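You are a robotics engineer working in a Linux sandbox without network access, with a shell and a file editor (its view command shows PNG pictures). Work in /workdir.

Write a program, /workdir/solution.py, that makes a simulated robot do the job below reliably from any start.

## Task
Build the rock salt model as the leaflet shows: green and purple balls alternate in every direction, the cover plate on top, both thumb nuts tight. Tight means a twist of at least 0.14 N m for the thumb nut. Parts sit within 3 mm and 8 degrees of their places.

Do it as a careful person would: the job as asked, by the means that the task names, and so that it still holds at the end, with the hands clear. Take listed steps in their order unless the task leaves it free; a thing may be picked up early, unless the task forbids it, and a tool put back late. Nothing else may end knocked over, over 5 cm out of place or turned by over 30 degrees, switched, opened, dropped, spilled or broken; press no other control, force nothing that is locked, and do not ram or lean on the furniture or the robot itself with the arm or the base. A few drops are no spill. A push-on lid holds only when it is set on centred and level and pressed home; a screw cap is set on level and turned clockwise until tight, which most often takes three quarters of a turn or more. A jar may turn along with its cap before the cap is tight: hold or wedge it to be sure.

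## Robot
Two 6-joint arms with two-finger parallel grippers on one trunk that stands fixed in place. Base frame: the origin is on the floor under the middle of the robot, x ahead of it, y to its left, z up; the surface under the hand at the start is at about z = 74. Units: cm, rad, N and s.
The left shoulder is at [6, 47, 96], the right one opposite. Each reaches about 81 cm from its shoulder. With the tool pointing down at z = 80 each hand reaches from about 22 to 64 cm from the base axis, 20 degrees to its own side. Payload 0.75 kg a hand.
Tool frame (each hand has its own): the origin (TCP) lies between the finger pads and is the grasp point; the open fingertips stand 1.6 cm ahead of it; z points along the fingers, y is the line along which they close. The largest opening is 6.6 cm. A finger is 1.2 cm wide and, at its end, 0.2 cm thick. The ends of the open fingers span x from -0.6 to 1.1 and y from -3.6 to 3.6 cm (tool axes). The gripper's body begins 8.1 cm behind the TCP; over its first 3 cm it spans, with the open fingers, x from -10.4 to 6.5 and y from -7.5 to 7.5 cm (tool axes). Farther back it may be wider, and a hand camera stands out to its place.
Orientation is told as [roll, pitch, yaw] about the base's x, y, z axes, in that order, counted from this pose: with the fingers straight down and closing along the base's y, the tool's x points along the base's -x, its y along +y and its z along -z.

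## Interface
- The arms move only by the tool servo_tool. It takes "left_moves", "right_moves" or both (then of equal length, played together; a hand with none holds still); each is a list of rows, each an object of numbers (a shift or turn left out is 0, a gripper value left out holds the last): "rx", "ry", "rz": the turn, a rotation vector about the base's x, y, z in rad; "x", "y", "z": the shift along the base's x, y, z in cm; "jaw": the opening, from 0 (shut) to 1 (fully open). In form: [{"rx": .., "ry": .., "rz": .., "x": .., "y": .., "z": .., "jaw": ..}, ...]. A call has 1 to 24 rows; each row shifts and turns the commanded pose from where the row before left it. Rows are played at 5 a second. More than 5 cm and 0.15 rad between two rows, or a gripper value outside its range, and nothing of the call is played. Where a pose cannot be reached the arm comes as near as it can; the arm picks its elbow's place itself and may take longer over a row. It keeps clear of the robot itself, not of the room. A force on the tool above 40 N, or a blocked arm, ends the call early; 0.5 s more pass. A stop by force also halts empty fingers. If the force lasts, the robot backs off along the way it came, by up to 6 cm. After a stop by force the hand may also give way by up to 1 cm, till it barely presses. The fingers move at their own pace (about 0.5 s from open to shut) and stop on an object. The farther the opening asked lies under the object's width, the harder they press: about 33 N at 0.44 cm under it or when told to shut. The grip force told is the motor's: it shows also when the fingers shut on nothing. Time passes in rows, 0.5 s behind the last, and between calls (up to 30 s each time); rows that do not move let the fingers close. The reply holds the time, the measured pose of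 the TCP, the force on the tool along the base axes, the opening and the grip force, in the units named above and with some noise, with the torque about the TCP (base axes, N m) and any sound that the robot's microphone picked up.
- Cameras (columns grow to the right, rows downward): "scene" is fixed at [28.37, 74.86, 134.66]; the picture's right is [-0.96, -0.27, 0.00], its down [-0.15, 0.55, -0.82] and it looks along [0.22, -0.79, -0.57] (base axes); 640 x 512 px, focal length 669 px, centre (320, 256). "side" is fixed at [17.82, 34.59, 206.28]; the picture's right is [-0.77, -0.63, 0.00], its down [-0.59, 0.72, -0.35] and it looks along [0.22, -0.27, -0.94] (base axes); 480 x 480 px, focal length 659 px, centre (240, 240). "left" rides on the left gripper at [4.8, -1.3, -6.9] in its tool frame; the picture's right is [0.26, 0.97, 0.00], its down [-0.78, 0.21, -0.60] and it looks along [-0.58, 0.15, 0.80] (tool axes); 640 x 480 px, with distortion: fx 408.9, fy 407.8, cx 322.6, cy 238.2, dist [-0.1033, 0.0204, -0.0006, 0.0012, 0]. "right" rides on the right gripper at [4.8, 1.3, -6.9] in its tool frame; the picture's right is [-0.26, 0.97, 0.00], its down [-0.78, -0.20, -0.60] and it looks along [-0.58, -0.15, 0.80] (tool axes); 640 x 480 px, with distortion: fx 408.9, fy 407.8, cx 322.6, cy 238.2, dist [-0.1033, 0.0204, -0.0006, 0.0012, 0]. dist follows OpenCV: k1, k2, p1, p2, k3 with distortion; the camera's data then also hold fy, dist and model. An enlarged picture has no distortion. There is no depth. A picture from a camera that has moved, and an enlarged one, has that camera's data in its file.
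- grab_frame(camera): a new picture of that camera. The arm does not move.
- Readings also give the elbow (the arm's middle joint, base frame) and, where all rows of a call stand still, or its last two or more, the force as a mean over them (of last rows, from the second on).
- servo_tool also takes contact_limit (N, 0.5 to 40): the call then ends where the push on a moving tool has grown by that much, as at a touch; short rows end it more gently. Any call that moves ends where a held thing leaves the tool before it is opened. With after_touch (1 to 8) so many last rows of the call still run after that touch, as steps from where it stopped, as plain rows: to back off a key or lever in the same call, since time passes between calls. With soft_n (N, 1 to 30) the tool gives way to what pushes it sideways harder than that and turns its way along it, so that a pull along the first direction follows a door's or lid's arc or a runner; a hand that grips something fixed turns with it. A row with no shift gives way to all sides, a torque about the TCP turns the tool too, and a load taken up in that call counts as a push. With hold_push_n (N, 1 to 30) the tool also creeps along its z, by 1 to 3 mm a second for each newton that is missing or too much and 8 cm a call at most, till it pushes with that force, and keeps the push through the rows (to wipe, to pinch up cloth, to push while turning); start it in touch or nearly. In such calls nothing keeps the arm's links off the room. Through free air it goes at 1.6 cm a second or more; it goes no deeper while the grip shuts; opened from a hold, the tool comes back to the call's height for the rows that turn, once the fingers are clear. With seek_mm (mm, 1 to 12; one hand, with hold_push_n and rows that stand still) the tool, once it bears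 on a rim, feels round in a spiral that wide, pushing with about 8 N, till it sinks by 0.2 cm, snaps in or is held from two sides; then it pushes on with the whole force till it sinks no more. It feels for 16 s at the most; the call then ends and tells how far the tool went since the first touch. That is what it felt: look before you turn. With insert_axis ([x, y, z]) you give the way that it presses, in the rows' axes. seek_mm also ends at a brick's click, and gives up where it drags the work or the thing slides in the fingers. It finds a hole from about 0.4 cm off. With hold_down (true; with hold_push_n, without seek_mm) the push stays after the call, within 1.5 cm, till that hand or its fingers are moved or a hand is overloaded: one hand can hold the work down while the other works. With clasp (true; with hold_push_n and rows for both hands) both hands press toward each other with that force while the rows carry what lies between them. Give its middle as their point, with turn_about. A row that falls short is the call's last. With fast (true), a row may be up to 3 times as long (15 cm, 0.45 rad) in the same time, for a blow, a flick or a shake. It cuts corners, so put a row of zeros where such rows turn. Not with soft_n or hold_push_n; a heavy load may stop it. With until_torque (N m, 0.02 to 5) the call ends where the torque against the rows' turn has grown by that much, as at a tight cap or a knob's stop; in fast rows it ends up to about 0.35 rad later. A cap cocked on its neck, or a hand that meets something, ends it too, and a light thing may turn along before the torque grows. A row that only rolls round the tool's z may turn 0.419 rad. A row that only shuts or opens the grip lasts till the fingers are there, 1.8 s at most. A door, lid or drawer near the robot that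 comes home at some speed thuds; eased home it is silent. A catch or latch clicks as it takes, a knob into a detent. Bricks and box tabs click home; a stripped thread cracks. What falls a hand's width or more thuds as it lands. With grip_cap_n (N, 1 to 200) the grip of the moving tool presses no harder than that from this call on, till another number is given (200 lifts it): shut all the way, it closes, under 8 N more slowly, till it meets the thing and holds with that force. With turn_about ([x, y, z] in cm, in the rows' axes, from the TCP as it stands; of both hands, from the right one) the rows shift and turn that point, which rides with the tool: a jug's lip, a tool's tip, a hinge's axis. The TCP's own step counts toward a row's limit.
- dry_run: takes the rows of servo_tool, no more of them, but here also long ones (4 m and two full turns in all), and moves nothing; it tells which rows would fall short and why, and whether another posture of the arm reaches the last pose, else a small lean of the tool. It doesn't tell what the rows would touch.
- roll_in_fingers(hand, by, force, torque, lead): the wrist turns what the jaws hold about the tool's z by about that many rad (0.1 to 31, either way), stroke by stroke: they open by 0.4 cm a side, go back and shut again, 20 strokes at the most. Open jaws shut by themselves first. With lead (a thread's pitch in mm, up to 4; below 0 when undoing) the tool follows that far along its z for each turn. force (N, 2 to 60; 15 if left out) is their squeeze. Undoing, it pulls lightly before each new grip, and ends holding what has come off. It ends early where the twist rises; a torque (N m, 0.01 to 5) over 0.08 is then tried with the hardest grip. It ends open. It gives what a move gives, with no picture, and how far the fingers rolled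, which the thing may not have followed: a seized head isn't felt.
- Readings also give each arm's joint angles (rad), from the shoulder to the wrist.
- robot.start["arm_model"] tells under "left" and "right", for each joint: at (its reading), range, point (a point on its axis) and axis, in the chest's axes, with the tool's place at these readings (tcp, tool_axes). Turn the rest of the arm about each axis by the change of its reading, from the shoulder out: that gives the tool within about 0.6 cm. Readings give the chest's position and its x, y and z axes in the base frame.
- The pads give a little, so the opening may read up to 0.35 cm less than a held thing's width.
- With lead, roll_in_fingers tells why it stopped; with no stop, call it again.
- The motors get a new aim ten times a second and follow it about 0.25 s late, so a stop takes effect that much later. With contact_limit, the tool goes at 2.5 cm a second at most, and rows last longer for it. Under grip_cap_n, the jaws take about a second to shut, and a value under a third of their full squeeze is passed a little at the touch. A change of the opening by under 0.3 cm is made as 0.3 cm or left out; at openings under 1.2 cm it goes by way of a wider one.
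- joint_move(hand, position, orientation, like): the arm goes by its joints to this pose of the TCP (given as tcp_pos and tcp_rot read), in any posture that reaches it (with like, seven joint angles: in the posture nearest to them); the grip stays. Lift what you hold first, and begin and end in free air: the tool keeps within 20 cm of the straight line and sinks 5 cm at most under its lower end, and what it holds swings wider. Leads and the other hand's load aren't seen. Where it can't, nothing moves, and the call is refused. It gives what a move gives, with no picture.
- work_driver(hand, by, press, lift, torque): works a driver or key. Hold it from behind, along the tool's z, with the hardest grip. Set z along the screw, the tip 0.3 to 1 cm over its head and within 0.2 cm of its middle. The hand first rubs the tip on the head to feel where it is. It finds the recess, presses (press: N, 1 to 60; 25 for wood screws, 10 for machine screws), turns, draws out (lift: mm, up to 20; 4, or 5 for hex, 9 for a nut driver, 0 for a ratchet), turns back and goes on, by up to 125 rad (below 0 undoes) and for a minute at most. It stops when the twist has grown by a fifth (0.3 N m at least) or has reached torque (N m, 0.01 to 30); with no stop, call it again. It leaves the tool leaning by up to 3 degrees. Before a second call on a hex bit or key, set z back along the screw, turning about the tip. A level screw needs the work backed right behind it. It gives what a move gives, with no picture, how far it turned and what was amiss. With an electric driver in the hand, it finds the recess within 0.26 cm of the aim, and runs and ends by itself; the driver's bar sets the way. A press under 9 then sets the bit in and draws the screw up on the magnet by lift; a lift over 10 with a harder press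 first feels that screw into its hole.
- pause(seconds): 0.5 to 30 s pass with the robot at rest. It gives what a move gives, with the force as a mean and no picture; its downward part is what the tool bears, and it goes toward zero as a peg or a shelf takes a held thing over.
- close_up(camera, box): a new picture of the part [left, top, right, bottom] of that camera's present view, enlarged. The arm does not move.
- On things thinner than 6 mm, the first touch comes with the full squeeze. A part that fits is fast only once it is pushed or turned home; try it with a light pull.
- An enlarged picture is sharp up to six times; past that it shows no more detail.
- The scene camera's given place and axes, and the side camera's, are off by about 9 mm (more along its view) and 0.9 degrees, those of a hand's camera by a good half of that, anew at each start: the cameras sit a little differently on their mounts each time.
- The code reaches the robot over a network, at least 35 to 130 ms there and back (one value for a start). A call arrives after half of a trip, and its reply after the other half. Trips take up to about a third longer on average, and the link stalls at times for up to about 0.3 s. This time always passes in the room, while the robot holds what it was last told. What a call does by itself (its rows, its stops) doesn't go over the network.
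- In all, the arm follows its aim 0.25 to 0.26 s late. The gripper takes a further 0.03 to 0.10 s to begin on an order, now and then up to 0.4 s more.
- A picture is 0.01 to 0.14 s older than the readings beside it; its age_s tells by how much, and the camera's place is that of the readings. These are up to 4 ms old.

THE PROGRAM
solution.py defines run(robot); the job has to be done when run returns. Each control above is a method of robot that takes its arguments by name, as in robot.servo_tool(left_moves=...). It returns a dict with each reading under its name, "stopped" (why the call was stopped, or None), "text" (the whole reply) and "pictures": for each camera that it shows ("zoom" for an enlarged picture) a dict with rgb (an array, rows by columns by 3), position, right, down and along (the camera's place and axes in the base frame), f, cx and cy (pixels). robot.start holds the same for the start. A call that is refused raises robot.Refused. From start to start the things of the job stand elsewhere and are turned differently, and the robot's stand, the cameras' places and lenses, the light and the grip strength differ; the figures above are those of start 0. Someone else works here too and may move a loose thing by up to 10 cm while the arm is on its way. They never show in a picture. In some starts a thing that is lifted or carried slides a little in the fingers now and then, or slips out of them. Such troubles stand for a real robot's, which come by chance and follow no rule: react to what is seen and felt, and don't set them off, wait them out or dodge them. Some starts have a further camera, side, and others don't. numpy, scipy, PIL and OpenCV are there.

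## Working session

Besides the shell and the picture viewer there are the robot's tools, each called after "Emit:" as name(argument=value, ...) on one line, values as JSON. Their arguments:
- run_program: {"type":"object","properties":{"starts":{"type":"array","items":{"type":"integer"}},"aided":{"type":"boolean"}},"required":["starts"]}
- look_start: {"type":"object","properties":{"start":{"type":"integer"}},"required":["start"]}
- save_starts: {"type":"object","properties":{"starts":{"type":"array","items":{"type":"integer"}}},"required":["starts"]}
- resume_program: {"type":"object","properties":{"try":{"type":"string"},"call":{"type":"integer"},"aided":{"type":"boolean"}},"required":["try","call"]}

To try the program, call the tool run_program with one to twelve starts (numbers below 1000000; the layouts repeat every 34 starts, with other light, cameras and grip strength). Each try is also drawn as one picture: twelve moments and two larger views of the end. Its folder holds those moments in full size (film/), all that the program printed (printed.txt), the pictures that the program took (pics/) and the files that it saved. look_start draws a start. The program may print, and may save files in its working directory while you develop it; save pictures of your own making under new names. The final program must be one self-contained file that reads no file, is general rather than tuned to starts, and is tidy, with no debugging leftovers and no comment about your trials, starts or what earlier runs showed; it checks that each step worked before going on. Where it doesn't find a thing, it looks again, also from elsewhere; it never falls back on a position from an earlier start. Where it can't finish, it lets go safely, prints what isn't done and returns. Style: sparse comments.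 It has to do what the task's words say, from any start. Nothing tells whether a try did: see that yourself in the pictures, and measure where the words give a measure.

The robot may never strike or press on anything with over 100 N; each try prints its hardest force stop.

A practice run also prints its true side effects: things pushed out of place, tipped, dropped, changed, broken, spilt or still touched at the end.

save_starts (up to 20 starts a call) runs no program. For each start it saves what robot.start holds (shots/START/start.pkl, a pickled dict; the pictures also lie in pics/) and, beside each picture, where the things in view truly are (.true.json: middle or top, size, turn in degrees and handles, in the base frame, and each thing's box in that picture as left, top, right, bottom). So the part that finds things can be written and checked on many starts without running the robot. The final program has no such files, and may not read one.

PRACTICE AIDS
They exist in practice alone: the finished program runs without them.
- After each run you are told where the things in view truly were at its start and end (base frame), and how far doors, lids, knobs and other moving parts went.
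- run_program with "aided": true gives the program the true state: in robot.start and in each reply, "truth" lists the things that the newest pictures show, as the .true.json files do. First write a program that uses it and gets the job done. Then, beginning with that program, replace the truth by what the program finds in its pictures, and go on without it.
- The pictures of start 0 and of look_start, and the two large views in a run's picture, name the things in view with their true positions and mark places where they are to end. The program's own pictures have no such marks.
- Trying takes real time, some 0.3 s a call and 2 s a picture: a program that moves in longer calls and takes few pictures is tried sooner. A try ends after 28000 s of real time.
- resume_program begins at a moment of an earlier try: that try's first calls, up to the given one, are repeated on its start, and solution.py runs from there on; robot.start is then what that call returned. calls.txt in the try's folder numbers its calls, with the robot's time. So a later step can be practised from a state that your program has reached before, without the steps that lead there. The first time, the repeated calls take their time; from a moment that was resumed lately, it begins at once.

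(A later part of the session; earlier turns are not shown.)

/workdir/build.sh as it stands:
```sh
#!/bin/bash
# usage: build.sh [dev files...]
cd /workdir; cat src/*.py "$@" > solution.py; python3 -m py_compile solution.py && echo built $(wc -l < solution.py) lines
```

Emit:
run_program(starts=[419,420,421,422,423,437], aided=true)

```text
start 419: the program ran to its end; ended at 1653 s after 1019 calls; force stops 0; side effects: none; picture: runs/058_start419/film.png
truly, at the start (base frame, cm): sodium ball middle [49.5, -20.5, 76.3], turned -61.0 degrees; sodium ball middle [46.9, -28.8, 76.3], turned -61.0 degrees; chloride ball middle [52.4, -25.8, 77.2], turned -61.0 degrees; chloride ball middle [46.6, -15.3, 77.2], turned -61.0 degrees; sodium ball middle [41.2, -18.3, 76.3], turned -61.0 degrees; sodium ball middle [61.7, 15.9, 76.3], turned -72.0 degrees; chloride ball middle [44.0, -23.5, 77.2], turned -61.0 degrees; chloride ball middle [59.8, 21.6, 77.2], turned -72.0 degrees; sodium ball middle [55.8, 14.0, 76.3], turned -72.0 degrees; sodium ball middle [54.0, 19.7, 76.3], turned -72.0 degrees; chloride ball middle [58.0, 27.3, 77.2], turned -72.0 degrees; chloride ball middle [52.1, 25.4, 77.2], turned -72.0 degrees; cover plate middle [65.6, -18.7, 76.0], turned -94.0 degrees; thumb nut middle [66.1, -12.3, 75.5], turned 86.0 degrees; thumb nut middle [65.2, -25.1, 75.5], turned 86.0 degrees; peg board middle [46.8, -22.0, 75.1], turned -61.0 degrees
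truly, at the end (base frame, cm): sodium ball middle [53.2, -0.7, 83.9], turned 14.0 degrees; sodium ball middle [53.2, -0.7, 77.8], turned -12.0 degrees; chloride ball middle [53.2, -0.7, 80.8], turned -16.0 degrees; chloride ball middle [49.8, -0.7, 83.9], turned -15.0 degrees; sodium ball middle [49.9, -0.7, 80.9], turned -8.0 degrees; sodium ball middle [49.8, 2.6, 83.9], turned -83.0 degrees; chloride ball middle [49.8, -0.7, 77.8], turned -68.0 degrees; chloride ball middle [49.8, 2.7, 80.8], turned -115.0 degrees; sodium ball middle [53.1, 2.7, 80.9], turned -105.0 degrees; sodium ball middle [49.8, 2.7, 77.8], turned -114.0 degrees; chloride ball middle [53.2, 2.7, 77.8], turned -113.0 degrees; chloride ball middle [53.2, 2.7, 83.9], turned 149.0 degrees; cover plate middle [51.5, 1.0, 86.3], turned 0.0 degrees; thumb nut middle [49.8, -0.7, 87.9], turned 110.0 degrees; thumb nut middle [53.2, 2.7, 87.9], turned 63.0 degrees; peg board middle [56.2, 20.9, 75.1], turned -72.0 degrees
The rock salt model is built.

start 420: the program ran to its end; ended at 1519 s after 1021 calls; force stops 0; side effects: none; picture: runs/058_start420/film.png
truly, at the start (base frame, cm): sodium ball middle [45.9, -19.0, 76.3], turned -92.0 degrees; sodium ball middle [39.6, -24.8, 76.3], turned -92.0 degrees; chloride ball middle [45.8, -25.0, 77.2], turned -92.0 degrees; chloride ball middle [46.1, -13.0, 77.2], turned -92.0 degrees; sodium ball middle [39.9, -12.8, 76.3], turned -92.0 degrees; sodium ball middle [57.1, 16.3, 76.3], turned -98.0 degrees; chloride ball middle [39.7, -18.8, 77.2], turned -92.0 degrees; chloride ball middle [57.9, 22.3, 77.2], turned -98.0 degrees; sodium ball middle [50.9, 17.2, 76.3], turned -98.0 degrees; sodium ball middle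 [51.8, 23.2, 76.3], turned -98.0 degrees; chloride ball middle [58.8, 28.2, 77.2], turned -98.0 degrees; chloride ball middle [52.6, 29.1, 77.2], turned -98.0 degrees; cover plate middle [57.9, -16.1, 76.0], turned -109.0 degrees; thumb nut middle [60.0, -10.1, 75.5], turned 71.0 degrees; thumb nut middle [55.8, -22.2, 75.5], turned 71.0 degrees; peg board middle [42.8, -18.9, 75.1], turned -92.0 degrees
truly, at the end (base frame, cm): sodium ball middle [49.8, -0.6, 80.9], turned -45.0 degrees; sodium ball middle [53.2, -0.6, 83.9], turned -140.0 degrees; chloride ball middle [53.2, -0.6, 80.8], turned -50.0 degrees; chloride ball middle [53.2, 2.7, 83.9], turned -96.0 degrees; sodium ball middle [53.2, -0.7, 77.8], turned -53.0 degrees; sodium ball middle [49.8, 2.7, 83.9], turned -151.0 degrees; chloride ball middle [49.9, -0.6, 77.8], turned -45.0 degrees; chloride ball middle [49.9, -0.7, 83.9], turned -155.0 degrees; sodium ball middle [53.1, 2.7, 80.9], turned -148.0 degrees; sodium ball middle [49.8, 2.7, 77.8], turned 14.0 degrees; chloride ball middle [49.8, 2.7, 80.8], turned -152.0 degrees; chloride ball middle [53.2, 2.7, 77.8], turned -143.0 degrees; cover plate middle [51.5, 1.0, 86.3], turned 0.0 degrees; thumb nut middle [49.8, -0.7, 87.9], turned -180.0 degrees; thumb nut middle [53.2, 2.7, 87.9], turned 167.0 degrees; peg board middle [56.8, 23.1, 75.1], turned -107.0 degrees
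The rock salt model is built.

start 421: the program ran to its end; ended at 1565 s after 1007 calls; force stops 0; side effects: none; picture: runs/058_start421/film.png
truly, at the start (base frame, cm): sodium ball middle [49.6, -21.7, 76.3], turned -122.0 degrees; sodium ball middle [41.1, -23.5, 76.3], turned -122.0 degrees; chloride ball middle [46.3, -26.8, 77.2], turned -122.0 degrees; chloride ball middle [52.8, -16.7, 77.2], turned -122.0 degrees; sodium ball middle [47.5, -13.4, 76.3], turned -122.0 degrees; sodium ball middle [43.6, 13.6, 76.3], turned -97.0 degrees; chloride ball middle [44.3, -18.4, 77.2], turned -122.0 degrees; chloride ball middle [44.3, 19.6, 77.2], turned -97.0 degrees; sodium ball middle [37.4, 14.4, 76.3], turned -97.0 degrees; sodium ball middle [38.2, 20.4, 76.3], turned -97.0 degrees; chloride ball middle [45.1, 25.5, 77.2], turned -97.0 degrees; chloride ball middle [39.0, 26.3, 77.2], turned -97.0 degrees; cover plate middle [64.1, -18.8, 76.0], turned -79.0 degrees; thumb nut middle [62.9, -12.6, 75.5], turned 101.0 degrees; thumb nut middle [65.3, -25.1, 75.5], turned 101.0 degrees; wash bottle middle [47.5, -40.0, 78.2], turned -99.0 degrees
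truly, at the end (base frame, cm): sodium ball middle [49.8, -0.7, 80.9], turned -75.0 degrees; sodium ball middle [53.2, -0.6, 77.8], turned -79.0 degrees; chloride ball middle [49.8, -0.7, 77.8], turned -66.0 degrees; chloride ball middle [49.8, -0.7, 83.9], turned -75.0 degrees; sodium ball middle [53.2, -0.7, 83.9], turned -73.0 degrees; sodium ball middle [49.8, 2.7, 83.9], turned -145.0 degrees; chloride ball middle [53.2, -0.7, 80.8], turned -78.0 degrees; chloride ball middle [53.2, 2.7, 83.9], turned -141.0 degrees; sodium ball middle [53.1, 2.7, 80.9], turned -140.0 degrees; sodium ball middle [49.9, 2.7, 77.8], turned -145.0 degrees; chloride ball middle [49.8, 2.7, 80.8], turned -143.0 degrees; chloride ball middle [53.2, 2.6, 77.8], turned -129.0 degrees; cover plate middle [51.4, 1.0, 86.3], turned 0.0 degrees; thumb nut middle [53.2, 2.7, 87.9], turned 52.0 degrees; thumb nut middle [20.4, -9.1, 74.7], turned -80.0 degrees; peg board middle [41.2, 20.3, 75.1], turned -98.0 degrees
Not done: 1 thumb nuts not tight. Reason: no thumb nut can be found within reach and set on its rod.

start 422: the program ran to its end; ended at 1111 s after 750 calls; force stops 0; side effects: none; picture: runs/058_start422/film.png
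truly, at the start (base frame, cm): sodium ball middle [50.4, -20.9, 76.3], turned -89.0 degrees; sodium ball middle [44.3, -26.9, 76.3], turned -89.0 degrees; chloride ball middle [50.5, -26.9, 77.2], turned -89.0 degrees; chloride ball middle [50.3, -14.9, 77.2], turned -89.0 degrees; sodium ball middle [44.1, -14.9, 76.3], turned -89.0 degrees; sodium ball middle [49.7, 18.6, 76.3], turned -112.0 degrees; chloride ball middle [44.2, -20.9, 77.2], turned -89.0 degrees; chloride ball middle [52.0, 24.2, 77.2], turned -112.0 degrees; sodium ball middle [44.0, 21.0, 76.3], turned -112.0 degrees; sodium ball middle [46.2, 26.5, 76.3], turned -112.0 degrees; chloride ball middle [54.2, 29.8, 77.2], turned -112.0 degrees; chloride ball middle [48.5, 32.1, 77.2], turned -112.0 degrees; cover plate middle [63.8, -21.7, 76.0], turned -75.0 degrees; thumb nut middle [62.2, -15.5, 75.5], turned 105.0 degrees; thumb nut middle [65.5, -27.8, 75.5], turned 105.0 degrees; peg board middle [47.3, -20.9, 75.1], turned -89.0 degrees
truly, at the end (base frame, cm): sodium ball middle [53.1, -0.7, 83.9], turned -49.0 degrees; sodium ball middle [53.2, -0.7, 77.8], turned -36.0 degrees; chloride ball middle [49.8, -0.6, 77.8], turned -34.0 degrees; chloride ball middle [53.2, -0.7, 80.8], turned -46.0 degrees; sodium ball middle [49.8, -0.7, 80.9], turned -44.0 degrees; sodium ball middle [49.8, 2.7, 83.9], turned -158.0 degrees; chloride ball middle [49.8, -0.6, 83.9], turned -103.0 degrees; chloride ball middle [53.2, 2.7, 83.9], turned -160.0 degrees; sodium ball middle [49.8, 2.7, 77.8], turned -158.0 degrees; sodium ball middle [53.2, 2.7, 80.9], turned -42.0 degrees; chloride ball middle [49.9, 2.7, 80.8], turned -158.0 degrees; chloride ball middle [53.1, 2.7, 77.8], turned -161.0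 degrees; cover plate middle [51.5, 1.1, 86.3], turned 0.0 degrees; thumb nut middle [49.8, -0.7, 87.9], turned 133.0 degrees; thumb nut middle [53.2, 2.7, 87.9], turned -96.0 degrees; peg board middle [50.6, 24.2, 75.1], turned -113.0 degrees
The rock salt model is built.

start 423: the program ran to its end; ended at 1462 s after 961 calls; force stops 0; side effects: none; picture: runs/058_start423/film.png
truly, at the start (base frame, cm): sodium ball middle [53.1, -24.1, 76.3], turned -128.0 degrees; sodium ball middle [44.5, -25.1, 76.3], turned -128.0 degrees; chloride ball middle [49.5, -28.9, 77.2], turned -128.0 degrees; chloride ball middle [56.8, -19.4, 77.2], turned -128.0 degrees; sodium ball middle [51.8, -15.6, 76.3], turned -128.0 degrees; sodium ball middle [43.3, 15.3, 76.3], turned -96.0 degrees; chloride ball middle [48.2, -20.3, 77.2], turned -128.0 degrees; chloride ball middle [44.0, 21.3, 77.2], turned -96.0 degrees; sodium ball middle [37.2, 15.9, 76.3], turned -96.0 degrees; sodium ball middle [37.8, 21.9, 76.3], turned -96.0 degrees; chloride ball middle [44.6, 27.2, 77.2], turned -96.0 degrees; chloride ball middle [38.4, 27.9, 77.2], turned -96.0 degrees; cover plate middle [66.3, -16.0, 76.0], turned -93.0 degrees; thumb nut middle [66.6, -9.6, 75.5], turned 87.0 degrees; thumb nut middle [66.0, -22.4, 75.5], turned 87.0 degrees; peg board middle [40.9, 21.6, 75.1], turned -96.0 degrees
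truly, at the end (base frame, cm): sodium ball middle [53.2, -0.7, 83.9], turned -80.0 degrees; sodium ball middle [53.1, -0.6, 77.8], turned -74.0 degrees; chloride ball middle [49.8, -0.7, 77.8], turned -167.0 degrees; chloride ball middle [49.9, -0.7, 83.9], turned -81.0 degrees; sodium ball middle [49.8, -0.7, 80.9], turned -77.0 degrees; sodium ball middle [49.8, 2.6, 83.9], turned -136.0 degrees; chloride ball middle [53.2, -0.6, 80.8], turned -82.0 degrees; chloride ball middle [53.1, 2.7, 83.9], turned -137.0 degrees; sodium ball middle [53.2, 2.7, 80.9], turned -137.0 degrees; sodium ball middle [49.9, 2.6, 77.8], turned -127.0 degrees; chloride ball middle [49.9, 2.6, 80.8], turned -140.0 degrees; chloride ball middle [53.2, 2.7, 77.8], turned -135.0 degrees; cover plate middle [51.4, 0.9, 86.3], turned 0.0 degrees; thumb nut middle [49.8, -0.7, 87.9], turned 72.0 degrees; thumb nut middle [53.2, 2.7, 87.9], turned -76.0 degrees; peg board middle [40.7, 22.0, 75.1], turned -96.0 degrees
The rock salt model is built.

start 437: the program ran to its end; ended at 1099 s after 726 calls; force stops 0; side effects: none; picture: runs/058_start437/film.png
truly, at the start (base frame, cm): sodium ball middle [45.0, -20.3, 76.3], turned -67.0 degrees; sodium ball middle [41.7, -28.3, 76.3], turned -67.0 degrees; chloride ball middle [47.4, -25.8, 77.2], turned -67.0 degrees; chloride ball middle [42.6, -14.8, 77.2], turned -67.0 degrees; sodium ball middle [36.9, -17.3, 76.3], turned -67.0 degrees; sodium ball middle [47.2, 19.0, 76.3], turned -64.0 degrees; chloride ball middle [39.3, -22.8, 77.2], turned -67.0 degrees; chloride ball middle [44.5, 24.3, 77.2], turned -64.0 degrees; sodium ball middle [41.6, 16.2, 76.3], turned -64.0 degrees; sodium ball middle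 [39.0, 21.6, 76.3], turned -64.0 degrees; chloride ball middle [41.9, 29.7, 77.2], turned -64.0 degrees; chloride ball middle [36.3, 27.0, 77.2], turned -64.0 degrees; cover plate middle [61.5, -24.5, 76.0], turned -109.0 degrees; thumb nut middle [63.6, -18.5, 75.5], turned 71.0 degrees; thumb nut middle [59.4, -30.6, 75.5], turned 71.0 degrees; wash bottle middle [47.5, -40.0, 78.2], turned -99.0 degrees
truly, at the end (base frame, cm): sodium ball middle [49.8, -0.7, 80.9], turned -20.0 degrees; sodium ball middle [53.2, -0.7, 83.9], turned 138.0 degrees; chloride ball middle [53.2, -0.7, 80.8], turned -23.0 degrees; chloride ball middle [49.9, -0.7, 83.9], turned -20.0 degrees; sodium ball middle [53.2, -0.7, 77.8], turned -30.0 degrees; sodium ball middle [49.8, 2.7, 83.9], turned -139.0 degrees; chloride ball middle [49.9, -0.7, 77.8], turned -20.0 degrees; chloride ball middle [49.9, 2.7, 80.8], turned -108.0 degrees; sodium ball middle [53.2, 2.7, 80.9], turned -110.0 degrees; sodium ball middle [49.8, 2.7, 77.8], turned -105.0 degrees; chloride ball middle [53.1, 2.6, 77.8], turned -105.0 degrees; chloride ball middle [53.1, 2.7, 83.9], turned -41.0 degrees; cover plate middle [51.4, 0.9, 86.3], turned 0.0 degrees; thumb nut middle [53.2, 2.7, 87.9], turned -149.0 degrees; thumb nut middle [49.8, -0.7, 87.9], turned -155.0 degrees; peg board middle [41.5, 23.1, 75.1], turned -64.0 degrees
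The rock salt model is built.
```

View /workdir/runs/054_start430/film.png

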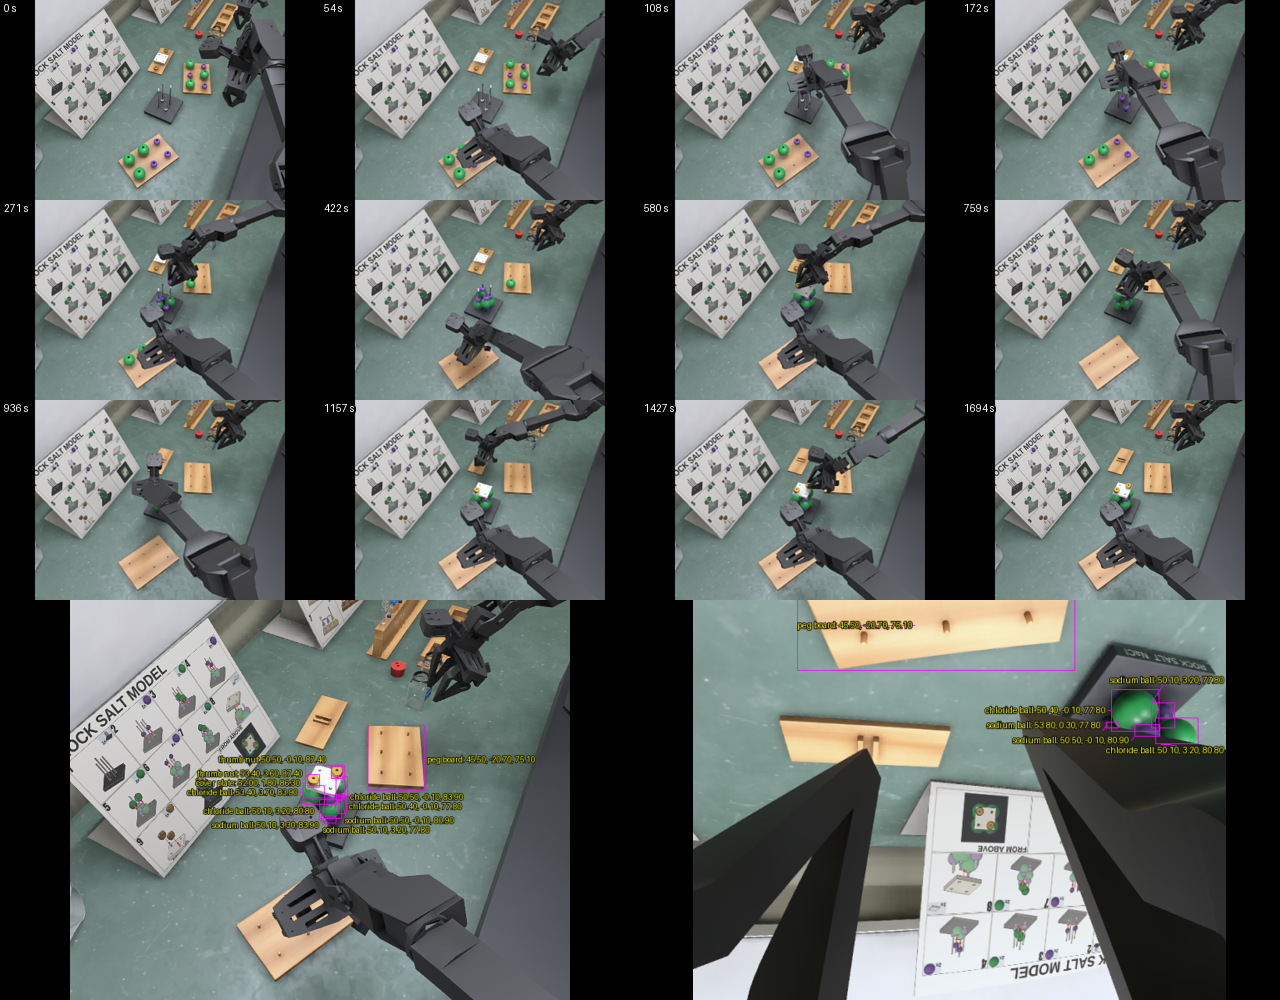

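```bash
cd /workdir; ls runs/054_start430/film
```

```text
00_0s.png
01_54s.png
02_108s.png
03_172s.png
04_271s.png
05_422s.png
06_580s.png
07_759s.png
08_936s.png
09_1157s.png
10_1427s.png
11_1694s.png
```

```bash
cd /workdir; ./build.sh dev/hook.py dev/full.py
```

```text
built 1739 lines
```

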